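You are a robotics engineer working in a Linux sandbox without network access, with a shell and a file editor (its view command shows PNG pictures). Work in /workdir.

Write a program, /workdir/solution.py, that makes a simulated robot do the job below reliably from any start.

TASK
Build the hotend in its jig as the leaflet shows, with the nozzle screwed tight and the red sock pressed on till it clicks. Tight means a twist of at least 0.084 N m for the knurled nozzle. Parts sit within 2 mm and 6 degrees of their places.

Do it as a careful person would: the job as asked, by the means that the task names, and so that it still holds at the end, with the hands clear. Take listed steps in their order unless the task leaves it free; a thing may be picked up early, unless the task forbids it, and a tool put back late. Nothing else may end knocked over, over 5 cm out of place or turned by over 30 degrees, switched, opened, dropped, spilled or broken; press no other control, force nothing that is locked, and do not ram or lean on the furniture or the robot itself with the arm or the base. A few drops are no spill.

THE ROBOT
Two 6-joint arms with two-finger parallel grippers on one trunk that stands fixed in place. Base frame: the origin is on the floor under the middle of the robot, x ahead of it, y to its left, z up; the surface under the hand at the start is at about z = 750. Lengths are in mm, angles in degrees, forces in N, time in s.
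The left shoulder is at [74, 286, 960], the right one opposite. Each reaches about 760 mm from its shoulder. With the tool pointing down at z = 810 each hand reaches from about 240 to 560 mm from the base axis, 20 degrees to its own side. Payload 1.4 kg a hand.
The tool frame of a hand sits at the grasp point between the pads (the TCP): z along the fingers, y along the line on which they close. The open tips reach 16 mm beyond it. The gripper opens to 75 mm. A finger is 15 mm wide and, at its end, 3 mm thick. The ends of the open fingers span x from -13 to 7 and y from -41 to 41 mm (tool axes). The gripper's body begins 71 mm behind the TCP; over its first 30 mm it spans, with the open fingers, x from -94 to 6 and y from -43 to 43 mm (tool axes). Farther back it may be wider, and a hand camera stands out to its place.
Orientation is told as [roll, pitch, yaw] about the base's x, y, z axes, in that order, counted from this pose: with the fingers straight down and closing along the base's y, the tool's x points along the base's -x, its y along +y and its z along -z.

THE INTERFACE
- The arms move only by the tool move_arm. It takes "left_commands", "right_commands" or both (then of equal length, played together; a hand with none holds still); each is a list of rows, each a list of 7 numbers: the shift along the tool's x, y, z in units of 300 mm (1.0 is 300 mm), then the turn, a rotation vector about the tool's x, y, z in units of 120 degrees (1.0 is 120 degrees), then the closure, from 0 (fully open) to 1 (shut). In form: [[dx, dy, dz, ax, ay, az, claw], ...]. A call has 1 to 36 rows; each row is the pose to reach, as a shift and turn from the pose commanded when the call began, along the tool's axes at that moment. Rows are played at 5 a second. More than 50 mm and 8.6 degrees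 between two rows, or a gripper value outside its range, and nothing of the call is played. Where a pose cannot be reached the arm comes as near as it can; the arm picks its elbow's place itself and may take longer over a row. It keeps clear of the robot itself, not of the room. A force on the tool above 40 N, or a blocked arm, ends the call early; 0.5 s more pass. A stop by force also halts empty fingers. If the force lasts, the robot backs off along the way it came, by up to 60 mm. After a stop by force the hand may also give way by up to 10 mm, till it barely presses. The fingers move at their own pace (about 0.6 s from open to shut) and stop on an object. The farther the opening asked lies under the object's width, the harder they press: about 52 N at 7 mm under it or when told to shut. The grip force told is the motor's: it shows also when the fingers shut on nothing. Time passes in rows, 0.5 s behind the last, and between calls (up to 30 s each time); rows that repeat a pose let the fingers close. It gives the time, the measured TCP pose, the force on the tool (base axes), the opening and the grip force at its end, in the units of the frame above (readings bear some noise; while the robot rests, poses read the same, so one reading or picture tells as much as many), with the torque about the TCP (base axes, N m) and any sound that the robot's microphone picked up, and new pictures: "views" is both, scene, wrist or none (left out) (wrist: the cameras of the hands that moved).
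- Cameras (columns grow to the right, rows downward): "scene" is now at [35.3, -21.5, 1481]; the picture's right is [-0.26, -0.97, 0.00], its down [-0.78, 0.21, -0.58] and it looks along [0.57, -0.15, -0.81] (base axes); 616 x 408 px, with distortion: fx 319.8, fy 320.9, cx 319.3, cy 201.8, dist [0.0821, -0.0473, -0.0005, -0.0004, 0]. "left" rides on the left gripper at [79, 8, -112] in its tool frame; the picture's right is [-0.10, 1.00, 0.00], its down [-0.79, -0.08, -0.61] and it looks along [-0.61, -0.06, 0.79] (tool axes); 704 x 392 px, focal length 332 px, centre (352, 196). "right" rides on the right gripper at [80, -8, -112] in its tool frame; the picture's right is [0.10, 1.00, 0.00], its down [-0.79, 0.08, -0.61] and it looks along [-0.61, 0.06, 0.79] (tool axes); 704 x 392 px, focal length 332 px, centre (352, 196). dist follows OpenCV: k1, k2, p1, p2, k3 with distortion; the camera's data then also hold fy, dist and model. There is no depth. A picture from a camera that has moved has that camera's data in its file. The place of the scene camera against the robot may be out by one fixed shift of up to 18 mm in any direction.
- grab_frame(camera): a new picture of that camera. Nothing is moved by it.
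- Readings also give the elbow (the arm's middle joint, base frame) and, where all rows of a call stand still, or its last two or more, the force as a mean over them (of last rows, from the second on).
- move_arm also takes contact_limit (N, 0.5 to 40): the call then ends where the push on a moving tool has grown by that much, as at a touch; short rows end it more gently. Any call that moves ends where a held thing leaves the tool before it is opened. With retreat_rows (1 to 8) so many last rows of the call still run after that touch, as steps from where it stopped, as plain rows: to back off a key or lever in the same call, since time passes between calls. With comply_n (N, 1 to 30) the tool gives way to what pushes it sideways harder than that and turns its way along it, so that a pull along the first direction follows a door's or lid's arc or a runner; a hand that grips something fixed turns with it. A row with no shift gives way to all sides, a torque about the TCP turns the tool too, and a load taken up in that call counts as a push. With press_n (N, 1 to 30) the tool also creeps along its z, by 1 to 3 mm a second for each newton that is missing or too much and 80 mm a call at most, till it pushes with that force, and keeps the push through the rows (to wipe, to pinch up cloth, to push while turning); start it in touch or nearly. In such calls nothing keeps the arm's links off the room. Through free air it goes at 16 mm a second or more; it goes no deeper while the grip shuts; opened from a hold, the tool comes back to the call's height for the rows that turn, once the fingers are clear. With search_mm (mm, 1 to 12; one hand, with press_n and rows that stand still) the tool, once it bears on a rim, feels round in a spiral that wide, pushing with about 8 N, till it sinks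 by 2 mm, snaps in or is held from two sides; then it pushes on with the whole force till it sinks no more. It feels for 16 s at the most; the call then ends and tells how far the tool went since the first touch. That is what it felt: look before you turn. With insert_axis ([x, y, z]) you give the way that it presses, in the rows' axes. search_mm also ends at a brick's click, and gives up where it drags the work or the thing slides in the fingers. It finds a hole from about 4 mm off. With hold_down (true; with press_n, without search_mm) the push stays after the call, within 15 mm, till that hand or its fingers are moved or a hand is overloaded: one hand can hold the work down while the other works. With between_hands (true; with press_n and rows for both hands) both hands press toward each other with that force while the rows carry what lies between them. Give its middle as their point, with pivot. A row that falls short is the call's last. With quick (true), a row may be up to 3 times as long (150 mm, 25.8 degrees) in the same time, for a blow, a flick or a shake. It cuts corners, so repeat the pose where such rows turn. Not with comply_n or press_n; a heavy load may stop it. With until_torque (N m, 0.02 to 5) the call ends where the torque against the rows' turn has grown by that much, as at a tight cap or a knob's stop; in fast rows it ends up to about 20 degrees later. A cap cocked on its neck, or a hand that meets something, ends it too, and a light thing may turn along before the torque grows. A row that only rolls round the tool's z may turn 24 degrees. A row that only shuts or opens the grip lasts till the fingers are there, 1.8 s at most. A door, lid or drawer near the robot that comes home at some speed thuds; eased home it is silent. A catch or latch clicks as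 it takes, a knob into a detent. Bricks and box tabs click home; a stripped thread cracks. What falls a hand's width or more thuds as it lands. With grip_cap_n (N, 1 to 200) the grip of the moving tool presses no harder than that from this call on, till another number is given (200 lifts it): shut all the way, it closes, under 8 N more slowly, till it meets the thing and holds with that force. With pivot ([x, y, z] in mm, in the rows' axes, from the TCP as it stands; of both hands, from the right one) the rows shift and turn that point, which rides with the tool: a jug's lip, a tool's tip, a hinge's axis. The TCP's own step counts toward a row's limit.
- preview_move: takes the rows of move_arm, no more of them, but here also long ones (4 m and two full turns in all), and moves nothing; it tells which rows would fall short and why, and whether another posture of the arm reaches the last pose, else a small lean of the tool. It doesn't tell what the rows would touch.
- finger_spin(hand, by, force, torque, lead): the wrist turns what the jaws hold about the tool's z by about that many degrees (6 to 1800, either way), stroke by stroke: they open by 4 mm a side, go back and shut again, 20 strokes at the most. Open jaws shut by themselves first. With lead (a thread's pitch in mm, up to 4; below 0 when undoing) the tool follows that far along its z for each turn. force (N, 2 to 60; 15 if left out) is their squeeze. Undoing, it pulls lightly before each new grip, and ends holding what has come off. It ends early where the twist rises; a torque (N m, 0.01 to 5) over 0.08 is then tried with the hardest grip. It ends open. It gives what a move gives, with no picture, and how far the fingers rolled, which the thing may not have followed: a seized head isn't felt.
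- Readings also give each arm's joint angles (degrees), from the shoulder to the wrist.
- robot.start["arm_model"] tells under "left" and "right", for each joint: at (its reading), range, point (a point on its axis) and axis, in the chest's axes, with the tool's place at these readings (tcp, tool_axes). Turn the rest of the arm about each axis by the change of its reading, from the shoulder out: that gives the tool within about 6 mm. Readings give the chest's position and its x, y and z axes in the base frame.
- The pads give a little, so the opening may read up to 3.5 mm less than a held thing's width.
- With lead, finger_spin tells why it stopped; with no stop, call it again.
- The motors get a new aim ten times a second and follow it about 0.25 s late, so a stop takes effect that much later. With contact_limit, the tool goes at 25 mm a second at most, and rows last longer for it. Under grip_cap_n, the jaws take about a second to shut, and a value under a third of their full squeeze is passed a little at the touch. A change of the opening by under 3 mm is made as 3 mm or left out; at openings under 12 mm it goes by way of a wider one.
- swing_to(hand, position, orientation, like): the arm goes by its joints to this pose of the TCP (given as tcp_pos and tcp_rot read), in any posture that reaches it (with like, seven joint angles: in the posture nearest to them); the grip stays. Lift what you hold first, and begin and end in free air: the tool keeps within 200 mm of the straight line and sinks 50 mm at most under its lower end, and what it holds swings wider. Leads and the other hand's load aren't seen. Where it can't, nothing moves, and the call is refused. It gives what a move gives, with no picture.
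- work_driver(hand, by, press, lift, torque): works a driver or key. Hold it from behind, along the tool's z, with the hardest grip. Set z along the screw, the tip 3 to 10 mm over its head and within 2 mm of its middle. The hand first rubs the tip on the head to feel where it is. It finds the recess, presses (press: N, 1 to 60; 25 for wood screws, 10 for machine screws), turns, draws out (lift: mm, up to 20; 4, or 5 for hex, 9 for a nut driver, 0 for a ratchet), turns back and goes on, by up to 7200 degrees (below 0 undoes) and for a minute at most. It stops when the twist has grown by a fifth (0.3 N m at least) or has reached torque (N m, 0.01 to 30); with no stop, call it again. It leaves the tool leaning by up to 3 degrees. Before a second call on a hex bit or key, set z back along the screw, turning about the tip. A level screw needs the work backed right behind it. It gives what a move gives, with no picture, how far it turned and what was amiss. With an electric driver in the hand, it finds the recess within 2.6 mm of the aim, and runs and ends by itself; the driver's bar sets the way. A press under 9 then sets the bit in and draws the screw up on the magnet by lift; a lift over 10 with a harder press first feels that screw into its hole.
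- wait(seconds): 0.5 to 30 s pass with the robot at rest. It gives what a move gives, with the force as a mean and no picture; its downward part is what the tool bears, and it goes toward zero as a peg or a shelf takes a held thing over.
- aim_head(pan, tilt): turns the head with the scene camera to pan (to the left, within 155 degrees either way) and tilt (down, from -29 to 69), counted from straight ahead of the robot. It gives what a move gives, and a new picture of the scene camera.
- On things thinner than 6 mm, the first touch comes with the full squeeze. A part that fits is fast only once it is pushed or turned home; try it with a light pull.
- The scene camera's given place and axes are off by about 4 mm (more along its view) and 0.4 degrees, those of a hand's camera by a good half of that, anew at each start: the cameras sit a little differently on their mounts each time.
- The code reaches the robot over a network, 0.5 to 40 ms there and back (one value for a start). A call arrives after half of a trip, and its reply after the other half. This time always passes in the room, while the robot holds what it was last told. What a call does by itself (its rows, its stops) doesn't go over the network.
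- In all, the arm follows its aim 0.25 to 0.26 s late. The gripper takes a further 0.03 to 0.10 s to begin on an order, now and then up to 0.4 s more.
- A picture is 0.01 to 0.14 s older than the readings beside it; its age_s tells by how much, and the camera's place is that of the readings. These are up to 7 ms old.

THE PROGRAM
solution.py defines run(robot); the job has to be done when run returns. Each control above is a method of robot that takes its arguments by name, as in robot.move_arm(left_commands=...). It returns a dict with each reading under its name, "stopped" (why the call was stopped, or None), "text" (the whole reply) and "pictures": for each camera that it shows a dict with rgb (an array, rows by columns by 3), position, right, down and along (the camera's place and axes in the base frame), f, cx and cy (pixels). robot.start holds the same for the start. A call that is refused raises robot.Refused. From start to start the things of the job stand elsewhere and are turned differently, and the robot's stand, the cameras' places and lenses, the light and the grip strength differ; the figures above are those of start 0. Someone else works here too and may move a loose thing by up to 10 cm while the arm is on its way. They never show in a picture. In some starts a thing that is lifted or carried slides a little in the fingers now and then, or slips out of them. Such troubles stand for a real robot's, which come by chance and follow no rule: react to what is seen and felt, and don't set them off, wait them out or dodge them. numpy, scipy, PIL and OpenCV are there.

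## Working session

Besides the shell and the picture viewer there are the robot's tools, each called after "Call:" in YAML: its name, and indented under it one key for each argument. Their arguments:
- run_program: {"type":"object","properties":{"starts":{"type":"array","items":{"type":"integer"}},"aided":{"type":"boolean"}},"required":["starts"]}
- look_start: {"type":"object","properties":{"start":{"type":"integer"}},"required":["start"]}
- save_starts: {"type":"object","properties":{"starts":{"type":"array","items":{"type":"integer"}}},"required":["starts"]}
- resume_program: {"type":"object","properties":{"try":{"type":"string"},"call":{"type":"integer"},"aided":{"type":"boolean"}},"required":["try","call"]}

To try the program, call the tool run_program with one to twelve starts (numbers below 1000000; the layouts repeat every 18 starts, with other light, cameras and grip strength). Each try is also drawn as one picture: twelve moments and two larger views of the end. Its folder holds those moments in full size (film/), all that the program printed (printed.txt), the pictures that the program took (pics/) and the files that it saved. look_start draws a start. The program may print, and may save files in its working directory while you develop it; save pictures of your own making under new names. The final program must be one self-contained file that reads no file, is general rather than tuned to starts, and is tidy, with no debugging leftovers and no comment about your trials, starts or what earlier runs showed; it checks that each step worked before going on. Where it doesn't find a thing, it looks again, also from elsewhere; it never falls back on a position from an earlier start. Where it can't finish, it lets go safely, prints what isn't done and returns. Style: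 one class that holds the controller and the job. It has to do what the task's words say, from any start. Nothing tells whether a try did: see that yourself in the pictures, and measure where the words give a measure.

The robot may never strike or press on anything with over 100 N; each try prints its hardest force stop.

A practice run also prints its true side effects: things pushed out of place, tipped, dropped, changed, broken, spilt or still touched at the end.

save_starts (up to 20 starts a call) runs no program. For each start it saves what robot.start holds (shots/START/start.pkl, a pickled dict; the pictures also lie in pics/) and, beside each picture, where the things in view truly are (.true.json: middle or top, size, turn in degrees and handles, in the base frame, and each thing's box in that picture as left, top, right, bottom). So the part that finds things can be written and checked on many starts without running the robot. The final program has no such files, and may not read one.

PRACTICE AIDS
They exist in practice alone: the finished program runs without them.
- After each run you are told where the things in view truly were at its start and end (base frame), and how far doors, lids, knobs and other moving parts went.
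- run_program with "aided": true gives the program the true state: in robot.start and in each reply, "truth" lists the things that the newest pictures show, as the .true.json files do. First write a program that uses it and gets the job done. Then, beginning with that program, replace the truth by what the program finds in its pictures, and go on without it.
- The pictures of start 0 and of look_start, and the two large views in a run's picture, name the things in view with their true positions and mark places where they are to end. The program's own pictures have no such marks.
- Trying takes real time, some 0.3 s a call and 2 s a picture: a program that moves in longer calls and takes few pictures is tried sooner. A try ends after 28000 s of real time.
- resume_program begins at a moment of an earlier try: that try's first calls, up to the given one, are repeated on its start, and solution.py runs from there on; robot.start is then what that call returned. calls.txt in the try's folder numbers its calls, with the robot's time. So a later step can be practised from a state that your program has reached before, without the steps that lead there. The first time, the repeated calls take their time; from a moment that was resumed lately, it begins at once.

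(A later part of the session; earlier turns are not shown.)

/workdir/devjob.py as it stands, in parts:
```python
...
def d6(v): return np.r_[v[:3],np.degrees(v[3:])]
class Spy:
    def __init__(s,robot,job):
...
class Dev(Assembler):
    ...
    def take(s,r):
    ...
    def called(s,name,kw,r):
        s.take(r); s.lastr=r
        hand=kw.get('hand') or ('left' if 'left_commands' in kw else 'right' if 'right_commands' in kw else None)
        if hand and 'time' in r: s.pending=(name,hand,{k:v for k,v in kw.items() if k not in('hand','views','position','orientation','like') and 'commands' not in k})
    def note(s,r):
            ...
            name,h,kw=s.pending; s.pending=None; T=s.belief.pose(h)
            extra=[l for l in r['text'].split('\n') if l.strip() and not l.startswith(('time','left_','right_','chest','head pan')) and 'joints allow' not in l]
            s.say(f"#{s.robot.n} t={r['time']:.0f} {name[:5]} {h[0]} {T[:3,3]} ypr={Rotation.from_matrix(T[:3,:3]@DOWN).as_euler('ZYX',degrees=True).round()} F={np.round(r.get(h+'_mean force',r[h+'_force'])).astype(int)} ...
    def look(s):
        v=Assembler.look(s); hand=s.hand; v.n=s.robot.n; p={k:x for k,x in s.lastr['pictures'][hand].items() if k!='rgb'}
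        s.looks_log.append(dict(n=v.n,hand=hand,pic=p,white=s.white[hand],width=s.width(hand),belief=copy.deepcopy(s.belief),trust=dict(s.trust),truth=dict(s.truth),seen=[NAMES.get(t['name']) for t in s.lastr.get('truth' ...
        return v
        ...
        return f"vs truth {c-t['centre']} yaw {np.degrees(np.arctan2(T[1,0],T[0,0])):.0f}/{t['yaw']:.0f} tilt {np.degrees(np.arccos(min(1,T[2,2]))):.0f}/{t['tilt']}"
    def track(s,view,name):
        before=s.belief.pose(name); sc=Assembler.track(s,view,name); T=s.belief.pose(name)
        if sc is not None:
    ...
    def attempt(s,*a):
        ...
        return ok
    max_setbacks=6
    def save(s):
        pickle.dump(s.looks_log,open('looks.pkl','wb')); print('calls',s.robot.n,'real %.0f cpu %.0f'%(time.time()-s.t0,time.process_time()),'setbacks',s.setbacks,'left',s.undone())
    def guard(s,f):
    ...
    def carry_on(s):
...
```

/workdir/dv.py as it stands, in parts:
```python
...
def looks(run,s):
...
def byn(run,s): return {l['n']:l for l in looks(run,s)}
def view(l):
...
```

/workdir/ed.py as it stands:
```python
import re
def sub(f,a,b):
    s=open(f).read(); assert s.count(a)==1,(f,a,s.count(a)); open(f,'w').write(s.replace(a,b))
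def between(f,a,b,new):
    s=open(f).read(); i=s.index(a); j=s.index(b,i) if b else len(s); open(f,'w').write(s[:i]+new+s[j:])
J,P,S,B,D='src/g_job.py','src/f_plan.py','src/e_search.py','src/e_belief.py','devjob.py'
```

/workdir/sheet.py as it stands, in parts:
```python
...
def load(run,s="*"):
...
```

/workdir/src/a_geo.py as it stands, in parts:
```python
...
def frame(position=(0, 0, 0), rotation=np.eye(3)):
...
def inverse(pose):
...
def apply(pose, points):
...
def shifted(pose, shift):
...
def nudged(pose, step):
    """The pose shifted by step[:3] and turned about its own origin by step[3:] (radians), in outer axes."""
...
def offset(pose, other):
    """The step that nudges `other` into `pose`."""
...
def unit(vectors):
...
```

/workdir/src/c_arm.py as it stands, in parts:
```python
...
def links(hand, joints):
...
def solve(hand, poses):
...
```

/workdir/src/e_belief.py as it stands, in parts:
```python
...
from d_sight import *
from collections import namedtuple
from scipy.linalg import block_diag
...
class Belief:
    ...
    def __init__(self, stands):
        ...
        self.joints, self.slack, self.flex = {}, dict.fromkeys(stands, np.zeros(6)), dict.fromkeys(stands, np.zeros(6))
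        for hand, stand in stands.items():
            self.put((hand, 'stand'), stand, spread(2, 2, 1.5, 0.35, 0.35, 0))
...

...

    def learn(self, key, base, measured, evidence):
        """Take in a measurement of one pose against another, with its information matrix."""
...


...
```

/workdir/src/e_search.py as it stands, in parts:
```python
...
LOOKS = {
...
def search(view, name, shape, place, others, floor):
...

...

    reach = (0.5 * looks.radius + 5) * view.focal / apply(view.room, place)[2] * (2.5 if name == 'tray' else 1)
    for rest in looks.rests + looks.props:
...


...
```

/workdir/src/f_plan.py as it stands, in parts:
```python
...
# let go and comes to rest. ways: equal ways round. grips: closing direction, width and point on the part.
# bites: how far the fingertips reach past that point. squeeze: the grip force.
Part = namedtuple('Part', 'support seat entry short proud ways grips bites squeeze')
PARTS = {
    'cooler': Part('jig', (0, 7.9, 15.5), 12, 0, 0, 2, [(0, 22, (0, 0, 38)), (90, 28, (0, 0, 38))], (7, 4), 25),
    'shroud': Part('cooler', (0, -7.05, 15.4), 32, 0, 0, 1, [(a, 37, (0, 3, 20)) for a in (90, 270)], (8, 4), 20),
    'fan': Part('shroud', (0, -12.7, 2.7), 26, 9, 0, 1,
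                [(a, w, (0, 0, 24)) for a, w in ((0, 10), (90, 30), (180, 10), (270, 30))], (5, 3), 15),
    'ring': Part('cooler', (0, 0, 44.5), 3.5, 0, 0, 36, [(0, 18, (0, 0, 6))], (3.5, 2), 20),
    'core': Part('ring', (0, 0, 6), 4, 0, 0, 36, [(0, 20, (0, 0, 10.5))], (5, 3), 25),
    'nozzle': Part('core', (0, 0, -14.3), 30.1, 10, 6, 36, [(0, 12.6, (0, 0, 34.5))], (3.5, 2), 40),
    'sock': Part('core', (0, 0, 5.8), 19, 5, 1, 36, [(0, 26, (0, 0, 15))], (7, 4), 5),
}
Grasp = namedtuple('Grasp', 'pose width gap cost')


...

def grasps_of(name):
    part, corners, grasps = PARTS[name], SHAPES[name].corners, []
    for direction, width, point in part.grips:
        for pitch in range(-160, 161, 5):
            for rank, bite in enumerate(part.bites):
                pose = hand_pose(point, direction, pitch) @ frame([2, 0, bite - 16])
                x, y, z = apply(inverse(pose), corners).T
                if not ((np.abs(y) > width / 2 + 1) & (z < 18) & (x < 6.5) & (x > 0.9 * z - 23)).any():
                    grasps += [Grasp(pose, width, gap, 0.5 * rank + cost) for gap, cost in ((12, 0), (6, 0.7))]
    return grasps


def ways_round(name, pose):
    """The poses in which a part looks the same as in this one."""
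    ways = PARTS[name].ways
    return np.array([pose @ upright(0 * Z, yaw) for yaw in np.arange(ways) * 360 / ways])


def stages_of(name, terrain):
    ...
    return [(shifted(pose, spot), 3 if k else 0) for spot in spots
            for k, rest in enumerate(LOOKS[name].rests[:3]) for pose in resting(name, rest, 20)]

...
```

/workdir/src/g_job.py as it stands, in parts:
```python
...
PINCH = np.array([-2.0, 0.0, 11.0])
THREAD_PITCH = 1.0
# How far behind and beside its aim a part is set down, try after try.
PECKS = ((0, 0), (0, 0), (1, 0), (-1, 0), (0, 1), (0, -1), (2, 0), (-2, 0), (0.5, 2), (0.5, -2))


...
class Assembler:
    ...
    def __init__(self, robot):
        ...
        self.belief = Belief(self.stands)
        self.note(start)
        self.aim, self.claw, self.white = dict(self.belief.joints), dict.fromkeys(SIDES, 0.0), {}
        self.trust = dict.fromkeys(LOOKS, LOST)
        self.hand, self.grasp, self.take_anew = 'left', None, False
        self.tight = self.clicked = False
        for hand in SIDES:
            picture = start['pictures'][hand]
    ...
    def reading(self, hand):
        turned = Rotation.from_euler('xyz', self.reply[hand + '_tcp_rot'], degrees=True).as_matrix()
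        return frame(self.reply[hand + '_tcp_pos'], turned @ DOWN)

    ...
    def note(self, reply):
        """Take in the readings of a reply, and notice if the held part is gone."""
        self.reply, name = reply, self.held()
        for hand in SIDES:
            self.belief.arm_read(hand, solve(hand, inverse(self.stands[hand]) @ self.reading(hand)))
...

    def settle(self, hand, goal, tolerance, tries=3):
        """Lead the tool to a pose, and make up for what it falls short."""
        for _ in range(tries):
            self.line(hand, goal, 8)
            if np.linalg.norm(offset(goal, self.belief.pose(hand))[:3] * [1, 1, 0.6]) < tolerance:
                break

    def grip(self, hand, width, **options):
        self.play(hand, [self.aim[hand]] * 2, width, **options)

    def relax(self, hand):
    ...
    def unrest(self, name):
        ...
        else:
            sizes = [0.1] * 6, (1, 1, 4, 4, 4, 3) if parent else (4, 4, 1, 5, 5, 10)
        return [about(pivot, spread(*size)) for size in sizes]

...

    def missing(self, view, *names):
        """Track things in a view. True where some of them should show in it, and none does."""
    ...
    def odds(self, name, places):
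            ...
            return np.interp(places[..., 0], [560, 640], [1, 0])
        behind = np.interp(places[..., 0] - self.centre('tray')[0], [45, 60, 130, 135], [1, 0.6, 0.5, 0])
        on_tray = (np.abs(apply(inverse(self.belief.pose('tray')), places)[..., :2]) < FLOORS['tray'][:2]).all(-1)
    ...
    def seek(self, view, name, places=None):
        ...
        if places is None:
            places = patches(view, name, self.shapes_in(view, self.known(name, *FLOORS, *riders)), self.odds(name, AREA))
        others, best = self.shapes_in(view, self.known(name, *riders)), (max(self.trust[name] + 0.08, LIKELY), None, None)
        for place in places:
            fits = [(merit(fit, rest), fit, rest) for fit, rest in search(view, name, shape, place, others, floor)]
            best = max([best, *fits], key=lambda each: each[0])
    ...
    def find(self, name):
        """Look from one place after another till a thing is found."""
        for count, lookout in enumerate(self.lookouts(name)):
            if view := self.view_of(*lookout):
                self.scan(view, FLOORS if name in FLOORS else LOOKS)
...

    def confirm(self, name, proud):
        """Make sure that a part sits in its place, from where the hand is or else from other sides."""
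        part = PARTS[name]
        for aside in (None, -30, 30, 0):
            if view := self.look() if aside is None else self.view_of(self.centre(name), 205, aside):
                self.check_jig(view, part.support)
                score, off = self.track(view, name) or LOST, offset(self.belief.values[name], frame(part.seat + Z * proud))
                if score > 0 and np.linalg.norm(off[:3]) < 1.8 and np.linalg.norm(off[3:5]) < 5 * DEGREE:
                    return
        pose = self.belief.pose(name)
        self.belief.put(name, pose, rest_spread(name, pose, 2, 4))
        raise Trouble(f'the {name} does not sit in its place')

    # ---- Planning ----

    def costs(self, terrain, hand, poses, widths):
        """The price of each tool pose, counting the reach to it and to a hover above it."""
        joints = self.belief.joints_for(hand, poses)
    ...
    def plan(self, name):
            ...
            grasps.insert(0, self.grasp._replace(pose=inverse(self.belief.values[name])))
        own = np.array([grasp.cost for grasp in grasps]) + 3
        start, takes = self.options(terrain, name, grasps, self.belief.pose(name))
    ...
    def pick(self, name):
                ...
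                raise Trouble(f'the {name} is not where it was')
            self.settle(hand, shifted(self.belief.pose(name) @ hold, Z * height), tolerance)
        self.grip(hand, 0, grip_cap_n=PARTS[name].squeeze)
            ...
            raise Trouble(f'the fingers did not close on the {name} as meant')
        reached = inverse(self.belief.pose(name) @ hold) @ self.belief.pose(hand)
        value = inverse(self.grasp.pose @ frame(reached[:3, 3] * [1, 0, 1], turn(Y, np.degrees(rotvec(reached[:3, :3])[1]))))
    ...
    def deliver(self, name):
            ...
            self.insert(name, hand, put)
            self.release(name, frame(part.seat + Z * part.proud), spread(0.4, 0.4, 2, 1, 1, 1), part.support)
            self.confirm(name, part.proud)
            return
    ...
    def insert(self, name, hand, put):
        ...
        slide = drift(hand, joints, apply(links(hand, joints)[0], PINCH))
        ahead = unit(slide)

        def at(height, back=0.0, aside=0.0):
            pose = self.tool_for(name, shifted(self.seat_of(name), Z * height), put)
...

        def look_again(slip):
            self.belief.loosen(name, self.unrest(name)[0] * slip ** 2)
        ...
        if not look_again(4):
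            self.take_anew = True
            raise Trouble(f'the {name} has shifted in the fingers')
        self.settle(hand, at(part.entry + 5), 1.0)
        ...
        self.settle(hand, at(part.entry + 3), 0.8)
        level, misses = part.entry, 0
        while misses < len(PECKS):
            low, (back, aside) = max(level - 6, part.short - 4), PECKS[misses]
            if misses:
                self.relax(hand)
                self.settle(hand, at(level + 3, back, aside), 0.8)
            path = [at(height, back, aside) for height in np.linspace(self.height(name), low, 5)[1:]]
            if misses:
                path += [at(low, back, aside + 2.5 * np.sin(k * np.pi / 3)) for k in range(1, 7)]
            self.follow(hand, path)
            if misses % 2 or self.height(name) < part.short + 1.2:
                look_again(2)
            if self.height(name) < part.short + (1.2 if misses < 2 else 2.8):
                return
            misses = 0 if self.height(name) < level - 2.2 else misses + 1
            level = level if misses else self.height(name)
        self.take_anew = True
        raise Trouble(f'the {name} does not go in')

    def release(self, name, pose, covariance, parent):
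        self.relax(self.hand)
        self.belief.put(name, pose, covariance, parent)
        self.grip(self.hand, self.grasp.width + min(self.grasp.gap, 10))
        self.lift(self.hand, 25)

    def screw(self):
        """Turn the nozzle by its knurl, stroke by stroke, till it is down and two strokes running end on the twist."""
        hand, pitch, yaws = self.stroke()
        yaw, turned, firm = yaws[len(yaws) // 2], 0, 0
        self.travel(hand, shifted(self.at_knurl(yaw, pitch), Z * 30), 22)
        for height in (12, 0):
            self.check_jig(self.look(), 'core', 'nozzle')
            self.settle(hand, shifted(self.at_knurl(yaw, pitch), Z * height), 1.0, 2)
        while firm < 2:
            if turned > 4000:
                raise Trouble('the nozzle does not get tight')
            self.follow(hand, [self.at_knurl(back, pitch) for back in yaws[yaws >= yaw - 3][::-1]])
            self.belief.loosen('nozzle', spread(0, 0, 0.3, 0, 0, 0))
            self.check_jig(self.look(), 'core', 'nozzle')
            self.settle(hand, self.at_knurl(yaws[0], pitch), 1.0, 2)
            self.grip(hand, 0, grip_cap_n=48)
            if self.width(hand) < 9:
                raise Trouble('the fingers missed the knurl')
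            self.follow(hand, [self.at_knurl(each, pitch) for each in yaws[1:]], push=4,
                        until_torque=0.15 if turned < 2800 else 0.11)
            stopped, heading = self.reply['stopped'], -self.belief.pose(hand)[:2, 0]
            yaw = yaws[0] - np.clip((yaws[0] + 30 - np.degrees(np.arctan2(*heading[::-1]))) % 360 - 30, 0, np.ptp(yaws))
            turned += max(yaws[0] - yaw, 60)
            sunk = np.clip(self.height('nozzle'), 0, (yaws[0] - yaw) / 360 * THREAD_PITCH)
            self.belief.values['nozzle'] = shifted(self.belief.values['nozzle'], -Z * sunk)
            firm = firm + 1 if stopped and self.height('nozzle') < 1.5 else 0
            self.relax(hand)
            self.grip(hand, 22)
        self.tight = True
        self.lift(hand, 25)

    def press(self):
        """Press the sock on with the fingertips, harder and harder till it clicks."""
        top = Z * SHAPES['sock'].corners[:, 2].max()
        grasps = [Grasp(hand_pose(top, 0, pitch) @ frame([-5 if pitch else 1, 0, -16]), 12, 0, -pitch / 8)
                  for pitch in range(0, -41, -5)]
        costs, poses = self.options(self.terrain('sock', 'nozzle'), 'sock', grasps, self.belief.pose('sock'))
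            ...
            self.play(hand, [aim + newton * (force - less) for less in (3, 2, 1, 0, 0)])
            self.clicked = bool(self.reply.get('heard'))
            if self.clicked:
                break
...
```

```bash
cd /workdir && export OPENBLAS_NUM_THREADS=1; cp -r src src_old3; python3 - <<'E'
from ed import *
# --- plan: stem grips, cant
sub(P,"""# bites: how far the fingertips reach past that point. squeeze: the grip force.
Part = namedtuple('Part', 'support seat entry short proud ways grips bites squeeze')""",
"""# bites: how far the fingertips reach past that point. squeeze: the grip force. cant: the forward tilt with which
# its edge catches the rim of its seat as it slides ahead.
Part = namedtuple('Part', 'support seat entry short proud ways grips bites squeeze cant')""")
between(P,"PARTS = {","Grasp = ","""PARTS = {
    'cooler': Part('jig', (0, 7.9, 15.5), 12, 0, 0, 2, [(0, 22, (0, 0, 38)), (90, 28, (0, 0, 38))], (7, 4), 25, 4),
    'shroud': Part('cooler', (0, -7.05, 15.4), 32, 0, 0, 1, [(a, 37, (0, 3, 20)) for a in (90, 270)], (8, 4), 20, 0),
    'fan': Part('shroud', (0, -12.7, 2.7), 26, 9, 0, 1,
                [(a, w, (0, 0, 24)) for a, w in ((0, 10), (90, 30), (180, 10), (270, 30))], (5, 3), 15, 0),
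    'ring': Part('cooler', (0, 0, 44.5), 3.5, 0, 0, 36, [(0, 18, (0, 0, 6))], (3.5, 2), 20, -5),
    'core': Part('ring', (0, 0, 6), 4, 0, 0, 36, [(0, 20, (0, 0, 10.5))], (5, 3), 25, 5),
    'nozzle': Part('core', (0, 0, -14.3), 30.1, 10, 6, 36,
                   [(0, 12.6, (0, 0, 34.5)), (0, 5.2, (0, 0, 19)), (0, 5.2, (0, 0, 10))], (3.5, 2), 40, 0),
    'sock': Part('core', (0, 0, 5.8), 19, 5, 1, 36, [(0, 26, (0, 0, 15))], (7, 4), 5, 0),
}
""")
between(P,"def grasps_of","def ways_round",'''def grasps_of(name):
    """The ways of holding a part, each with a price. A stem is taken only from the side, and only if need be."""
    part, corners, grasps = PARTS[name], SHAPES[name].corners, []
    for direction, width, point in part.grips:
        stem = width < 6
        for pitch in [*range(-130, -49, 10), *range(50, 131, 10)] if stem else range(-160, 161, 5):
            for rank, bite in enumerate(part.bites):
                pose = hand_pose(point, direction, pitch) @ frame([2, 0, bite - 16])
                x, y, z = apply(inverse(pose), corners).T
                if not ((np.abs(y) > width / 2 + 1) & (z < 18) & (x < 6.5) & (x > 0.9 * z - 23)).any():
                    grasps += [Grasp(pose, width, gap, 0.5 * rank + cost + 3 * stem) for gap, cost in ((12, 0), (6, 0.7))]
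    return grasps


''')
# --- job
sub(J,"""# How far behind and beside its aim a part is set down, try after try.
PECKS = ((0, 0), (0, 0), (1, 0), (-1, 0), (0, 1), (0, -1), (2, 0), (-2, 0), (0.5, 2), (0.5, -2))
""","""# How far behind and beside its aim a part is set down, try after try, and whether it is slid in at a cant.
PECKS = ((0, 0, False), (0, 0, True), (1, 0, False), (0, 1, True), (0, -1, True), (-1, 0, False), (2, 0, True),
         (0.5, 1.5, False), (0.5, -1.5, False), (-2, 0, True))
""")
sub(J,"""        self.tight = self.clicked = False
        for hand""","""        for hand""")
sub(J,"""        self.note(start)
        self.aim,""","""        self.turned, self.tight, self.clicked, self.fumbles = 0, False, False, Counter()
        self.note(start)
        self.aim,""")
sub(B,"from collections import namedtuple","from collections import Counter, namedtuple")
sub(J,'''        """Take in the readings of a reply, and notice if the held part is gone."""
        self.reply, name = reply, self.held()
''','''        """Take in the readings of a reply, and notice if the sock clicks or the held part is gone."""
        self.reply, name = reply, self.held()
        self.clicked |= self.tight and any(sound in str(reply.get('heard')) for sound in ('snap', 'click'))
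''')
between(J,"    def settle(","    def grip(",'''    def settle(self, hand, goal, tolerance, tries=3):
        """Lead the tool to a pose, and make up for what it falls short. Tells whether nothing held it up."""
        for _ in range(tries):
            self.line(hand, goal, 8)
            miss = offset(self.belief.pose(hand), goal)[:3]
            if np.linalg.norm(miss * [1, 1, 0.6]) < tolerance or miss[2] > 6:
                break
        return miss[2] < 3.5

''')
sub(J,"""            sizes = [0.1] * 6, (1, 1, 4, 4, 4, 3) if parent else (4, 4, 1, 5, 5, 10)
""","""            sizes = ((0.05, 0.05, 0, 0, 0, 0), (2, 2, 4, 7, 7, 3)) if parent else ([0.1] * 6, (4, 4, 1, 5, 5, 10))
""")
between(J,"    def learn(","    def missing(",'''    def learn(self, view, name, fit, steady=False):
        """Take in a fit, the less so the weaker it is; the tray's round rim shows no sharp edges. A fit that comes as
        a surprise tells of a jolt or, if the thing is held steady by its seat, is wrong."""
        weight = np.clip((fit.score - LOOKS[name].least) / 0.4, 0.3, 1) ** 2 / (25 if name == 'tray' else 1)
        expected, _, covariance = self.belief.relative(name, view.camera)
        miss = offset(fit.seen, expected)
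        if miss @ np.linalg.solve(covariance + np.linalg.inv(fit.evidence * weight), miss) > 25:
            if steady:
                return
            self.belief.loosen(name, self.unrest(name)[1])
            if name == 'jig':
                self.belief.doubt_arm(self.hand)
        self.belief.learn(name, view.camera, fit.seen, fit.evidence * weight)

    def track(self, view, name, in_doubt=False):
        """Look for a thing where it is expected, or where a jolt may have taken it, and learn from what is seen.
        Gives the fit's score above the least, or None where too little of the thing is in sight to tell."""
        (drift, jolt), steady = self.unrest(name), name in self.seated() and not in_doubt
        self.belief.loosen(name, drift)
        expected, jacobian, covariance = self.belief.relative(name, view.camera)
        if np.linalg.norm(expected[:3, 3]) > reach_of_sight(name):
            return None
        shape, others, own = self.shape_of(name), self.shapes_in(view, self.known(name)), jacobian[:, self.belief.slot(name)]
        fit, least = match(view, shape, expected, covariance, others), LOOKS[name].least
        if fit.share and (in_doubt or fit.score < 2.6 and not steady):
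            wide = match(view, shape, expected, covariance + own @ jolt @ own.T + spread(2, 2, 2, 1, 1, 1), others, 60)
            fit = wide if wide.score > max(fit.score + 0.1, least + 0.25, 2) else fit
        if fit.score > least:
            self.learn(view, name, fit, steady)
        return fit.score - least if fit.score > least or fit.share > 0.45 else None

''')
sub(J,"[45, 60, 130, 135], [1, 0.6, 0.5, 0]","[58, 72, 130, 135], [1, 0.6, 0.5, 0]")
sub(J,"""            places = patches(view, name, self.shapes_in(view, self.known(name, *FLOORS, *riders)), self.odds(name, AREA))
""","""            places = patches(view, name, self.shapes_in(view, self.known(name, *FLOORS, *riders)), self.odds(name, AREA))
            if name in self.belief.values and np.linalg.norm(apply(view.room, self.centre(name))) < reach_of_sight(name):
                places.append(self.centre(name))
""")
sub(J,'''till a thing is found."""
        for count''','''till a thing is found."""
        self.trust[name] = LOST
        for count''')
sub(S,"reach = (0.5 * looks.radius + 5) * view.focal / apply(view.room, place)[2] * (2.5 if name == 'tray' else 1)",
      "reach = (0.5 * looks.radius + 5) * view.focal / max(apply(view.room, place)[2], 50) * {'tray': 2.5, 'nozzle': 2}.get(name, 1)")
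between(J,"    def confirm(","    # ---- Planning",'''    def confirm(self, name, proud):
        """Make sure that a part sits in its place, from where the hand is or else from other sides."""
        part = PARTS[name]
        meant = frame(part.seat + Z * proud)
        for aside in (None, -30, 30, 0):
            if view := self.look() if aside is None else self.view_of(self.centre(name), 205, aside):
                self.belief.loosen(name, spread(0.3, 0.3, 2, 1, 1, 1))
                self.check_jig(view, part.support)
                score, off = self.track(view, name, True) or LOST, offset(self.belief.values[name], meant)
                if score > 0 and np.linalg.norm(off[:3]) < 1.8 and np.linalg.norm(off[3:5]) < 5 * DEGREE:
                    self.belief.put(name, meant, spread(0.3, 0.3, 0.2, 0.3, 0.3, 0.7), part.support)
                    return
        pose = self.belief.pose(name)
        self.belief.put(name, pose, rest_spread(name, pose, 2, 4))
        raise Trouble(f'the {name} does not sit in its place')

''')
sub(J,"spread(0.4, 0.4, 2, 1, 1, 1), part.support)\n            self.confirm","spread(*[0.3] * 6), part.support)\n            self.confirm")
sub(J,"own = np.array([grasp.cost for grasp in grasps]) + 3","own = np.array([3 + grasp.cost + 2 * self.fumbles[name, grasp.width] for grasp in grasps])")
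between(J,"            self.settle(hand, shifted(self.belief.pose(name) @ hold, Z * height), tolerance)","        reached =","""            if not (clear := self.settle(hand, shifted(self.belief.pose(name) @ hold, Z * height), tolerance)):
                break
        if clear:
            self.grip(hand, 0, grip_cap_n=PARTS[name].squeeze)
        if not (clear and (-10 if name == 'sock' else -4) < self.width(hand) - self.grasp.width < 2.5):
            self.fumbles[name, self.grasp.width] += 1
            raise Trouble(f'the fingers did not close on the {name} as meant')
""")
between(J,"        def at(height, back","        def look_again","""        def at(height, back=0.0, aside=0.0, cant=0.0):
            shift = Z * height + left * aside - ahead * (back + min(np.linalg.norm(slide), 1) * 0.6)
            return self.tool_for(name, nudged(self.seat_of(name), np.r_[shift, left * cant * DEGREE]), put)

""")
sub(J,"        ahead = unit(slide)\n","        ahead, left = unit(slide), np.cross(Z, unit(slide))\n")
between(J,"        level, misses = part.entry, 0","        self.take_anew = True\n        raise Trouble(f'the {name} does not go in')","""        level, misses = part.entry, 0
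        may_cant = part.cant and leeway(self.belief.joints_for(hand, at(part.entry + 3, 0, 0, part.cant))) > 1
        while misses < len(PECKS):
            low, (back, aside, canted) = max(level - 6, part.short - 4), PECKS[misses]
            start, end = (back, aside), (back, aside)
            if canted and may_cant and level > part.entry - 1:
                start, end = (back + 2.5, aside, part.cant), (back - 3, aside, part.cant)
            if misses:
                self.relax(hand)
                self.settle(hand, at(level + 3, *start), 0.8)
            path = [at(height, *start) for height in np.linspace(self.height(name), low, 5)[1:]]
            if start != end:
                path += [at(low, *step) for step in [*np.linspace(start, end, 6)[1:], *np.linspace(end, [0, 0, 0], 5)]]
            elif misses:
                path += [at(low, back, aside + 4 * np.sin(k * np.pi / 3)) for k in range(1, 7)]
            self.follow(hand, path)
            if misses % 2 or self.height(name) < part.short + 1.2:
                look_again(2)
            if self.height(name) < part.short + (1.2 if misses < 2 else min(2.8, part.entry / 2)):
                return
            misses = 0 if self.height(name) < level - 2.2 else misses + 1
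            level = level if misses else self.height(name)
""")
between(J,"    def screw(","    def press(",'''    def screw(self):
        """Turn the nozzle by its knurl, stroke by stroke, till it is down and a stroke ends on the twist. Then give it
        a short firm turn, and test it: one more stroke has to end on the twist."""
        hand, pitch, yaws = self.stroke()
        yaw, firm = yaws[len(yaws) // 2], 0
        self.travel(hand, shifted(self.at_knurl(yaw, pitch), Z * 30), 22)
        for height in (12, 0):
            self.check_jig(self.look(), 'core', 'nozzle')
            self.settle(hand, shifted(self.at_knurl(yaw, pitch), Z * height), 1.0, 2)
        for _ in range(round(3200 / np.ptp(yaws)) + 3):
            self.follow(hand, [self.at_knurl(back, pitch) for back in yaws[yaws >= yaw - 3][::-1]])
            self.belief.loosen('nozzle', spread(0, 0, 0.3, 0, 0, 0))
            self.check_jig(self.look(), 'core', 'nozzle')
            self.settle(hand, self.at_knurl(yaws[0], pitch), 1.0, 2)
            self.grip(hand, 0, grip_cap_n=48)
            if self.width(hand) < 9:
                raise Trouble('the fingers missed the knurl')
            self.follow(hand, [self.at_knurl(each, pitch) for each in (yaws[1:9] if firm == 1 else yaws[1:])], push=4,
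                        until_torque=TWISTS[firm])
            stopped, heading = self.reply['stopped'], -self.belief.pose(hand)[:2, 0]
            yaw = yaws[0] - np.clip((yaws[0] + 30 - np.degrees(np.arctan2(*heading[::-1]))) % 360 - 30, 0, np.ptp(yaws))
            self.turned += max(yaws[0] - yaw, 60)
            sunk = np.clip(self.height('nozzle'), 0, (yaws[0] - yaw) / 360 * THREAD_PITCH)
            self.belief.values['nozzle'] = shifted(self.belief.values['nozzle'], -Z * sunk)
            down = self.height('nozzle') < 3.5 and self.turned / 360 * THREAD_PITCH > PARTS['nozzle'].proud - 1
            firm += bool(down and (stopped or firm == 1))
            self.relax(hand)
            self.grip(hand, 22)
            if firm == len(TWISTS):
                self.tight = True
                self.belief.values['nozzle'] = frame(PARTS['nozzle'].seat)
                self.lift(hand, 25)
                return
        raise Trouble('the nozzle does not get tight')

''')
sub(J,"THREAD_PITCH = 1.0\n","THREAD_PITCH = 1.0\n# The twists (N m) that end a stroke: while the nozzle is run down, tightened and tested.\nTWISTS = (0.12, 0.3, 0.11)\n")
sub(J,"            self.clicked = bool(self.reply.get('heard'))\n","")
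# --- dev
sub(D,"""    def track(s,view,name):
        before=s.belief.pose(name); sc=Assembler.track(s,view,name)""","""    def track(s,view,name,*a):
        before=s.belief.pose(name); sc=Assembler.track(s,view,name,*a)""")
sub(D,"        s.take(r); s.lastr=r\n","        s.take(r); s.lastr=r\n        if r.get('time',0)>s.max_time: raise Stop\n")
sub(D,"    max_setbacks=6\n","    max_setbacks=6; max_time=1500\n")
sub(D,"and 'joints allow' not in l]","and 'joints allow' not in l and 'stop' not in l]")
sub(D,"belief=copy.deepcopy(s.belief),","belief=slim(s.belief),")
sub(D,"class Spy:","def slim(b):\n    b=copy.deepcopy(b); b.covariance=b.covariance.astype(np.float32); return b\nclass Spy:")
E
python3 t_n.py; python3 - <<'E'
from t_n import *
import resource
L=byn(30,8); l=L[356]; j=job(l); j.take_anew=False; j.fumbles=Counter(); print(len(grasps_of('nozzle')),resource.getrusage(0).ru_maxrss/1e3)
for n in (356,379):
    j.belief=L[n+5 if n==356 else n+4]['belief']; t=time.time(); r=j.plan('nozzle'); e=lambda T:Rotation.from_matrix(T[:3,:3]@DOWN).as_euler('ZYX',degrees=True).round()
    print(r[0],r[1][1:],j.total,e(r[2]),e(r[3]),time.time()-t,resource.getrusage(0).ru_maxrss/1e3)
E
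```

```text
25 261 [83, 79, 12, 18, 74] direct False -1.0
80 272 [270, 387, 246, 420, 410] direct False -1.0
92 307 [16, 33, 6, 340, 19] direct False -1.0
116 300 [388, 362, 454, 442, 466] direct False -1.0
121 252 [16, 19, 20, 8, 34] direct True 0.02
129 294 [14, 25, 339, 16, 88] direct True -0.24
133 298 [12, 24, 338, 13, 2] direct False -1.0
137 271 [8, 26, 17, 329, 52] direct False -1.0
167 302 [350, 352, 354, 349, 388] direct False -1.0
172 243 [15, 68, 14, 28, 51] direct True -0.07
176 292 [8, 21, 16, 3, 175] direct False -1.0
180 257 [16, 19, 119, 4, 96] direct True 0.17
183 226 [16, 102, 3, 100, 286] direct True 0.11
210 201 [14, 73, 14, 53, 26] direct True -0.11
214 255 [26, 10, 18, 31, 61] direct False -1.0
218 225 [15, 21, 64, 36, 21] direct True -0.02
221 197 [23, 15, 10, 59, 47] direct False -1.0
259 275 [18, 6, 38, 14, 59] direct False -1.0
269 244 [12, 12, 71, 24, 51] direct True -0.09
297 275 [20, 8, 14, 59, 29] direct False -1.0
307 243 [12, 12, 36, 53, 24] direct True -0.0
362 95.916
left (5.2, 6, 4.2) (np.float64(13.097354770666929), np.float64(0.42241858103791297), np.float64(0.486721460889216), np.float64(4.988214728739799)) [ -9. -11.   4.] [-60. -17.  -0.] 9.61075210571289 156.264
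right (5.2, 6, 4.2) (np.float64(29.466864035454396), np.float64(11.896986768178651), np.float64(5.376986618874027), np.float64(4.992890648401716)) [-10.  -6.  28.] [120. -17.   0.] 9.756301879882812 160.412
```

```bash
cd /workdir && export OPENBLAS_NUM_THREADS=1; free -m | head -2; python3 - <<'E'
from t_n import *
import f_plan
L=byn(30,8); j=job(L[383]); j.take_anew=False; j.fumbles=Counter()
T=inverse(j.belief.pose('tray'))@j.belief.pose('nozzle'); print(apply(T,[[0,0,0],[0,0,10],[0,0,19],[0,0,34.5]]))
for z in (6,10,13,16,19):
    PARTS['nozzle']=PARTS['nozzle']._replace(grips=[(0,5.2,(0,0,z))]); G=grasps_of('nozzle')
    c,t=j.options(j.terrain('nozzle'),'nozzle',G,j.belief.pose('nozzle')); print(z,len(G),c.min(1))
E
```

```text
               total        used        free      shared  buff/cache   available
Mem:            3987         345        3518          13         346        3641
[[-102.03  -43.44   11.37]
 [-101.1   -33.5    10.92]
 [-100.26  -24.54   10.52]
 [ -98.8    -9.13    9.84]]
6 62 [ 8.65 13.86]
10 60 [4.11 4.73]
13 58 [21.75 22.72]
16 50 [21.75 22.73]
19 42 [21.75 22.73]
```

```bash
cd /workdir && export OPENBLAS_NUM_THREADS=1; cat > mock.py <<'E'
"kinematic smoke test of all code paths (no vision, random outcomes)"
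from dv import *
import devjob,g_job,pickle,os,random
from devjob import Dev,Stop
os.makedirs('/tmp/mock',exist_ok=True); os.chdir('/tmp/mock')
class Refused(Exception): pass
class Fake:
    Refused=Refused
    def __init__(s,j): s.j=j; s.r=dict(j.reply); s.r['stopped']=None; s.start=s.r; s.pose={h:j.reading(h) for h in SIDES}; s.cmd=dict(s.pose); s.t=0
    def reply(s,h,w=None,stopped=None,heard=None):
        r=dict(s.r); T=s.pose[h]; r[h+'_tcp_pos']=T[:3,3].tolist(); r[h+'_tcp_rot']=Rotation.from_matrix(T[:3,:3]@DOWN).as_euler('xyz',degrees=True).tolist()
        if w is not None: r[h+'_width']=w
        s.t+=1; r.update(stopped=stopped,heard=heard,time=s.t,text=''); s.r=r; return r
    def move_arm(s,left_commands=None,right_commands=None,**k):
        h='left' if left_commands else 'right'; rows=np.array(left_commands or right_commands); assert 1<=len(rows)<=36 and np.isfinite(rows).all()
        d=np.diff(np.r_[[np.zeros(7)],rows],axis=0); assert np.linalg.norm(d[:,:3],axis=1).max()*300<50
        row=rows[-1]; s.cmd[h]=s.cmd[h]@frame(row[:3]*300,Rotation.from_rotvec(row[3:6]*120,degrees=True).as_matrix()); s.pose[h]=s.cmd[h]
        f=sys._getframe(); names=[]
        while f: names.append(f.f_code.co_name); f=f.f_back
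        w=75*(1-row[6]); j=s.j; stopped=heard=None
        if 'insert' in names and 'follow' in names and 'line' not in names and random.random()<.6: s.pose[h]=shifted(s.cmd[h],Z*6)
        if w<1 and (j.held() or 'pick' in names and 'grip_cap_n' in k): w=j.grasp.width-.5
        if w<1 and 'screw' in names: w=12
        if 'until_torque' in k and j.turned>2100 and k['until_torque']<.2: stopped='torque'; s.cmd[h]=s.pose[h]
        if 'press' in names and 'line' not in names and random.random()<.3: heard='snap'
        if j.held() and random.random()<SLIP: w=0
        return s.reply(h,w,stopped,heard)
    def swing_to(s,hand,position,orientation,like):
        s.cmd[hand]=s.pose[hand]=frame(position,Rotation.from_euler('xyz',orientation,degrees=True).as_matrix()@DOWN); return s.reply(hand)
class M(Dev):
    max_time=1e9; max_setbacks=100
    def look(s): return type('V',(),dict(n=s.robot.n,camera=(s.hand,'camera')))()
    def track(s,v,n,*a): return 0.8
    def seek(s,v,n,p=None):
        if s.trust[n]<SURE:
            if s.belief.pose(n)[2,3]<751 and n in PARTS: s.belief.put(n,shifted(random.choice(resting(n,random.choice(LOOKS[n].rests),30)),[380,-20,750]),spread(*[1]*6))
            s.trust[n]=.3; return True
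        return False
    def face_label(s,v): return True
SLIP=float(sys.argv[2]) if len(sys.argv)>2 else 0
j=M.__new__(M); d,n,_=pickle.load(open(sys.argv[1],'rb')); j.__dict__.update(dict(turned=0,fumbles=Counter())); j.__dict__.update(d); j.robot=devjob.Spy(Fake(j),j); j.out=open('log.txt','w'); j.looks_log=[]; j.t0=time.time(); g_job.print=j.printed
j.survey=lambda:None; j.build(); print(j.robot.n,j.setbacks,j.undone())
E
python3 mock.py /workdir/runs/030_start8/cp_30.pkl && grep -E "PLAN|PRINT|STROKE" /tmp/mock/log.txt | cut -c1-150 | tail -14; python3 mock.py /workdir/runs/030_start3/cp_30.pkl 0.03 && grep -E "PRINT" /tmp/mock/log.txt | cut -c1-150
```

```text
Traceback (most recent call last):
  File "/workdir/mock.py", line 42, in <module>
    j.survey=lambda:None; j.build(); print(j.robot.n,j.setbacks,j.undone())
                          ~~~~~~~^^
  File "/workdir/src/g_job.py", line 704, in build
    if not self.attempt(self.advance):
           ~~~~~~~~~~~~^^^^^^^^^^^^^^
  File "/workdir/devjob.py", line 79, in attempt
    ok=Assembler.attempt(s,*a); s.setbacks+=not ok
  File "/workdir/src/g_job.py", line 693, in attempt
    action(*arguments)
    ~~~~~~^^^^^^^^^^^^
  File "/workdir/devjob.py", line 75, in advance
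    step=s.held() or s.undone()[0]; s.checkpoint(str(s.robot.n)); s.say('STEP',step,'held' if s.held() else '',f'#{s.robot.n}')
                                    ~~~~~~~~~~~~^^^^^^^^^^^^^^^^
  File "/workdir/devjob.py", line 93, in checkpoint
    pickle.dump(({k:v for k,v in s.__dict__.items() if k not in('robot','out','looks_log','lastr','until')},s.robot.n,kw),open(f'cp_{tag}.pkl','wb'))
    ~~~~~~~~~~~^^^^^^^^^^^^^^^^^^^^^^^^^^^^^^^^^^^^^^^^^^^^^^^^^^^^^^^^^^^^^^^^^^^^^^^^^^^^^^^^^^^^^^^^^^^^^^^^^^^^^^^^^^^^^^^^^^^^^^^^^^^^^^^^^^^^^^
_pickle.PicklingError: Can't pickle <function <lambda> at 0x7f21b12937e0>: attribute lookup <lambda> on __main__ failed
Traceback (most recent call last):
  File "/workdir/mock.py", line 42, in <module>
    j.survey=lambda:None; j.build(); print(j.robot.n,j.setbacks,j.undone())
                          ~~~~~~~^^
  File "/workdir/src/g_job.py", line 704, in build
    if not self.attempt(self.advance):
           ~~~~~~~~~~~~^^^^^^^^^^^^^^
  File "/workdir/devjob.py", line 79, in attempt
    ok=Assembler.attempt(s,*a); s.setbacks+=not ok
  File "/workdir/src/g_job.py", line 693, in attempt
    action(*arguments)
    ~~~~~~^^^^^^^^^^^^
  File "/workdir/devjob.py", line 75, in advance
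    step=s.held() or s.undone()[0]; s.checkpoint(str(s.robot.n)); s.say('STEP',step,'held' if s.held() else '',f'#{s.robot.n}')
                                    ~~~~~~~~~~~~^^^^^^^^^^^^^^^^
  File "/workdir/devjob.py", line 93, in checkpoint
    pickle.dump(({k:v for k,v in s.__dict__.items() if k not in('robot','out','looks_log','lastr','until')},s.robot.n,kw),open(f'cp_{tag}.pkl','wb'))
    ~~~~~~~~~~~^^^^^^^^^^^^^^^^^^^^^^^^^^^^^^^^^^^^^^^^^^^^^^^^^^^^^^^^^^^^^^^^^^^^^^^^^^^^^^^^^^^^^^^^^^^^^^^^^^^^^^^^^^^^^^^^^^^^^^^^^^^^^^^^^^^^^^
_pickle.PicklingError: Can't pickle <function <lambda> at 0x7f2885f937e0>: attribute lookup <lambda> on __main__ failed
```

```bash
cd /workdir && export OPENBLAS_NUM_THREADS=1; sed -i 's/j.survey=lambda:None; //; s/^    def face_label(s,v): return True/&\n    def survey(s): pass/' mock.py; (python3 mock.py /workdir/runs/030_start8/cp_30.pkl && grep -E "PLAN|PRINT|STROKE" /tmp/mock/log.txt | cut -c1-150 | tail -14; python3 mock.py /workdir/runs/030_start3/cp_30.pkl 0.03 && grep -E "PRINT" /tmp/mock/log.txt | cut -c1-150) 2>&1 | cut -c1-200 | tail -50
```

```text
302 20 ['cooler', 'shroud', 'fan', 'ring', 'core', 'nozzle', 'screw', 'sock', 'press']
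PRINT Setback: the fingers did not close on the cooler as meant
PLAN cooler right [17.3  0.2  0.2  0. ] w28+12 [ 79. -15.  -0.] [-57. -15.   0.]  2s
PRINT Setback: the fingers did not close on the cooler as meant
PLAN cooler right [17.8  0.1  0.2  0. ] w22+12 [-11. -15.  -0.] [ 33. -15.   0.]  2s
PRINT Setback: the fingers did not close on the cooler as meant
PLAN cooler right [19.3  0.2  0.2  0. ] w28+12 [ 79. -15.  -0.] [-57. -15.   0.]  2s
PRINT Setback: the fingers did not close on the cooler as meant
PLAN cooler right [19.8  0.1  0.2  0. ] w22+12 [-11. -15.  -0.] [ 33. -15.   0.]  2s
PRINT Setback: the fingers did not close on the cooler as meant
PLAN cooler right [21.3  0.2  0.2  0. ] w28+12 [ 79. -15.  -0.] [-57. -15.   0.]  2s
PRINT Setback: the fingers did not close on the cooler as meant
PLAN cooler right [21.8  0.1  0.2  0. ] w22+12 [-11. -15.  -0.] [ 33. -15.   0.]  2s
PRINT Setback: the fingers did not close on the cooler as meant
PRINT Not done: fitting the cooler, fitting the shroud, fitting the fan, fitting the ring, fitting the core, fitting the nozzle, screwing the nozzle t
262 20 ['cooler', 'shroud', 'fan', 'ring', 'core', 'nozzle', 'screw', 'sock', 'press']
PRINT Setback: the fingers did not close on the cooler as meant
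PRINT Setback: the fingers did not close on the cooler as meant
PRINT Setback: the fingers did not close on the cooler as meant
PRINT Setback: the fingers did not close on the cooler as meant
PRINT Setback: the fingers did not close on the cooler as meant
PRINT Setback: the fingers did not close on the cooler as meant
PRINT Setback: the fingers did not close on the cooler as meant
PRINT Setback: the fingers did not close on the cooler as meant
PRINT Setback: the fingers did not close on the cooler as meant
PRINT Setback: the fingers did not close on the cooler as meant
PRINT Setback: the fingers did not close on the cooler as meant
PRINT Setback: the fingers did not close on the cooler as meant
PRINT Setback: the fingers did not close on the cooler as meant
PRINT Setback: the fingers did not close on the cooler as meant
PRINT Setback: the fingers did not close on the cooler as meant
PRINT Setback: the fingers did not close on the cooler as meant
PRINT Setback: the fingers did not close on the cooler as meant
PRINT Setback: the fingers did not close on the cooler as meant
PRINT Setback: the fingers did not close on the cooler as meant
PRINT Setback: the fingers did not close on the cooler as meant
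PRINT Not done: fitting the cooler, fitting the shroud, fitting the fan, fitting the ring, fitting the core, fitting the nozzle, screwing the nozzle t
```

```bash
cd /workdir && export OPENBLAS_NUM_THREADS=1; python3 - <<'E'
from ed import *
between('mock.py',"        row=rows[-1]; s.cmd[h]=","        f=sys._getframe()","""        c0=s.cmd[h]; S=s.j.stands[h]; q=solve(h,inverse(S)@s.pose[h])
        for row in rows:
            s.cmd[h]=c0@frame(row[:3]*300,Rotation.from_rotvec(row[3:6]*120,degrees=True).as_matrix()); a=solve(h,inverse(S)@s.cmd[h]); q=np.clip(q,a-LAG_UP,a+LAG_DOWN)
        s.pose[h]=S@links(h,q)[0]
""")
sub('mock.py',"s.pose[h]=shifted(s.cmd[h],Z*6)","s.pose[h]=shifted(s.pose[h],Z*6)")
sub('mock.py',"s.cmd=dict(s.pose);","s.cmd={h:j.stands[h]@links(h,j.aim[h])[0] for h in SIDES};")
E
(python3 mock.py /workdir/runs/030_start8/cp_30.pkl && grep -E "PLAN|PRINT|STROKE" /tmp/mock/log.txt | cut -c1-150 | tail -12; python3 mock.py /workdir/runs/030_start3/cp_30.pkl 0.03 && grep -E "PRINT" /tmp/mock/log.txt | cut -c1-100 | uniq -c) 2>&1 | cut -c1-200 | tail -40
```

```text
532 16 ['ring', 'core', 'nozzle', 'screw', 'sock', 'press']
PRINT Setback: the ring is not where it seemed to be
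PRINT Setback: the ring is not where it seemed to be
PRINT Setback: the ring is not where it seemed to be
PRINT Setback: the ring is not where it seemed to be
PRINT Setback: the ring is not where it seemed to be
PRINT Setback: the ring is not where it seemed to be
PRINT Setback: the ring is not where it seemed to be
PRINT Setback: the ring is not where it seemed to be
PRINT Setback: the ring is not where it seemed to be
PRINT Setback: the ring is not where it seemed to be
PRINT Setback: the ring is not where it seemed to be
PRINT Not done: fitting the ring, fitting the core, fitting the nozzle, screwing the nozzle tight, fitting the sock, pressing the sock on
245 19 ['shroud', 'fan', 'ring', 'core', 'nozzle', 'screw', 'sock', 'press']
      2 PRINT Setback: the shroud slipped out of the fingers
     17 PRINT Setback: no grasp of the shroud is in reach
      1 PRINT Not done: fitting the shroud, fitting the fan, fitting the ring, fitting the core, fitting the
```

```bash
cd /workdir && export OPENBLAS_NUM_THREADS=1; sed -i 's/return 0.8$/return 1.1/' mock.py; cat > t_r.py <<'E'
"can every resting pose be brought to the seat?"
from t_n import *
import random
L=byn(30,3); l=L[max(n for n in L if n<=545)]; e=lambda T:Rotation.from_matrix(T[:3,:3]@DOWN).as_euler('ZYX',degrees=True).round()
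for name in sys.argv[1:]:
    for rest in LOOKS[name].rests[1:]:
        for yaw in (1,5):
            j=job(l); j.take_anew=False; j.fumbles=Counter()
            for k in list(PARTS)[list(PARTS).index(name)+1:]: j.trust[k]=LOST
            R=resting(name,rest,30); j.belief.put(name,shifted(R[yaw%len(R)],[400,-90,750]),spread(*[1]*6)); out=[]
            try:
                for hop in range(4):
                    r=j.plan(name); out.append(f'{j.total[0]:.0f}({j.total[1]:.0f},{j.total[2]:.0f})w{r[1].width}')
                    if r[4] is None: break
                    j.belief.put(name,r[4],spread(*[1]*6))
            except Trouble as t: out.append('NONE')
            print(name,rest,yaw,*out,flush=True)
E
(python3 t_r.py cooler shroud > /tmp/a.txt &  python3 t_r.py fan ring core sock > /tmp/b.txt; wait); cat /tmp/a.txt /tmp/b.txt
```

```text
cooler (97.5, 0) 1 13(0,0)w28 6(2,2)w28
cooler (97.5, 0) 5 10(1,2)w28 3(0,0)w28
cooler (0, 97.5) 1 16(0,0)w22 10(1,2)w22 3(0,0)w28
cooler (0, 97.5) 5 10(1,2)w22 3(0,0)w28
shroud (90, 0) 1 12(0,0)w37 6(1,1)w37
shroud (90, 0) 5 6(2,2)w37
shroud (-90, 0) 1 9(1,2)w37 3(0,0)w37
shroud (-90, 0) 5 9(1,2)w37 3(0,0)w37
shroud (180, 0) 1 22(5,1)w37 9(2,1)w37 3(0,0)w37
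shroud (180, 0) 5 27(13,2)w37 6(1,1)w37
shroud (0, 90) 1 NONE
shroud (0, 90) 5 NONE
shroud (0, -90) 1 NONE
shroud (0, -90) 5 NONE
fan (90, 0) 1 15(0,0)w30 8(1,3)w30
fan (90, 0) 5 8(2,3)w30
fan (-90, 0) 1 16(7,2)w30 4(0,0)w30
fan (-90, 0) 5 23(0,0)w30 16(7,2)w30 3(0,0)w30
ring (0, 90) 1 13(0,0)w18 7(1,3)w18
ring (0, 90) 5 7(1,3)w18
core (0, 90) 1 9(3,2)w20
core (0, 90) 5 6(2,1)w20
core (0, 180) 1 24(11,1)w20 6(1,1)w20
core (0, 180) 5 24(11,1)w20 6(1,1)w20
sock (0, 90) 1 7(1,3)w26
sock (0, 90) 5 6(2,1)w26
sock (0, 180) 1 19(5,1)w26 6(1,1)w26
sock (0, 180) 5 19(5,1)w26 6(1,1)w26
```

```bash
cd /workdir && export OPENBLAS_NUM_THREADS=1; python3 - <<'E'
from ed import *
sub(P,"""10, 6, 36,
                   [(0, 12.6, (0, 0, 34.5)), (0, 5.2, (0, 0, 19)), (0, 5.2, (0, 0, 10))], (3.5, 2), 40, 0),""","10, 6, 36, [(0, 12.6, (0, 0, 34.5))], (3.5, 2), 40, 0),")
sub(P,"Grasp = ","""# Grips from the side, for a part that lies so that its usual ones are out of the question.
SPARE_GRIPS = {'shroud': [(a, 42, (x, 0, 13)) for a in (0, 180) for x in (-14, 14)], 'nozzle': [(0, 5.2, (0, 0, z)) for z in (10, 19)]}
Grasp = """)
between(P,'    """The ways of holding a part','            for rank','''    """The ways of holding a part, each with a price."""
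    part, corners, grasps = PARTS[name], SHAPES[name].corners, []
    for direction, width, point in part.grips + SPARE_GRIPS.get(name, []):
        spare = (direction, width, point) not in part.grips
        for pitch in [*range(-140, -39, 10), *range(40, 141, 10)] if spare else range(-160, 161, 5):
''')
sub(P,"3 * stem","3 * spare")
E
python3 t_r.py shroud | tail -4; (python3 mock.py /workdir/runs/030_start8/cp_30.pkl && grep -E "PLAN|PRINT|STROKE" /tmp/mock/log.txt | cut -c1-150 | tail -12; python3 mock.py /workdir/runs/030_start3/cp_30.pkl 0.03 && grep -E "PRINT" /tmp/mock/log.txt | cut -c1-100 | uniq -c) 2>&1 | cut -c1-200 | tail -40
```

```text
shroud (0, 90) 1 NONE
shroud (0, 90) 5 13(1,2)w42 3(0,0)w37
shroud (0, -90) 1 13(2,2)w42 3(0,0)w37
shroud (0, -90) 5 NONE
405 0 []
PLAN core left [12.1  0.1  0.1  8.8] w20+12 [-94. -10.  -1.] [-60. -10.   0.] STAGE [324.5 -47.8 760. ] 6s
PLAN core left [11.9  0.   0.1  8.8] w20+12 [-94. -10.  -1.] [-60. -10.   0.] STAGE [324.5 -47.8 760. ] 6s
PLAN core right [5.8 1.5 1.4 0. ] w20+12 [120.  35.  -0.] [-27. -55.   0.]  0s
PLAN core right [4.4 0.  1.4 0. ] w20+12 [120.  35.  -0.] [-27. -55.   0.]  0s
PLAN nozzle left [14.3  1.2  0.5  5.4] w5.2+6 [-10.  -9.   2.] [-60. -17.  -0.] STAGE [302.6  -9.9 752.6] 8s
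PLAN nozzle left [13.1  0.   0.5  5.4] w5.2+6 [-10.  -9.   2.] [-60. -17.   0.] STAGE [302.6  -9.9 752.6] 7s
PLAN nozzle right [5.4 1.1 1.4 0. ] w12.6+12 [-60.  27.   0.] [-27. -55.   0.]  0s
PLAN nozzle right [4.4 0.  1.4 0. ] w12.6+12 [-60.  27.   0.] [-27. -55.   0.]  0s
STROKE right -10 86 -88
PLAN sock right [4.9 1.  0.8 0. ] w26+12 [ 51. -47.  -1.] [-27. -45.   0.]  0s
PLAN sock right [3.8 0.  0.8 0. ] w26+12 [ 40. -47.  -1.] [-27. -45.   0.]  0s
PRINT The hotend is built.
739 10 []
      5 PRINT Setback: the shroud slipped out of the fingers
      1 PRINT Setback: the ring slipped out of the fingers
      1 PRINT Setback: the core slipped out of the fingers
      2 PRINT Setback: the nozzle slipped out of the fingers
      1 PRINT Setback: the sock does not click
      1 PRINT The hotend is built.
```

```bash
cd /workdir && export OPENBLAS_NUM_THREADS=1; sed -i 's/enumerate(LOOKS\[name\].rests\[:3\])/enumerate(LOOKS[name].rests)/' src/f_plan.py; python3 t_r.py shroud | tail -6; cat > solution.py <<'E'
import sys; sys.path.insert(0,'/workdir')
from devjob import *
def run(robot):
    j=Dev(robot)
    def main():
        j.attempt(j.survey); j.carry_on()
    j.guard(main)
E
```

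```text
shroud (180, 0) 1 22(5,1)w37 9(2,1)w37 3(0,0)w37
shroud (180, 0) 5 24(1,1)w37 16(2,2)w37 6(1,1)w37
shroud (0, 90) 1 22(0,0)w42 13(2,2)w42 3(0,0)w37
shroud (0, 90) 5 13(1,2)w42 3(0,0)w37
shroud (0, -90) 1 13(2,2)w42 3(0,0)w37
shroud (0, -90) 5 22(0,0)w42 13(2,2)w42 3(0,0)w37
```

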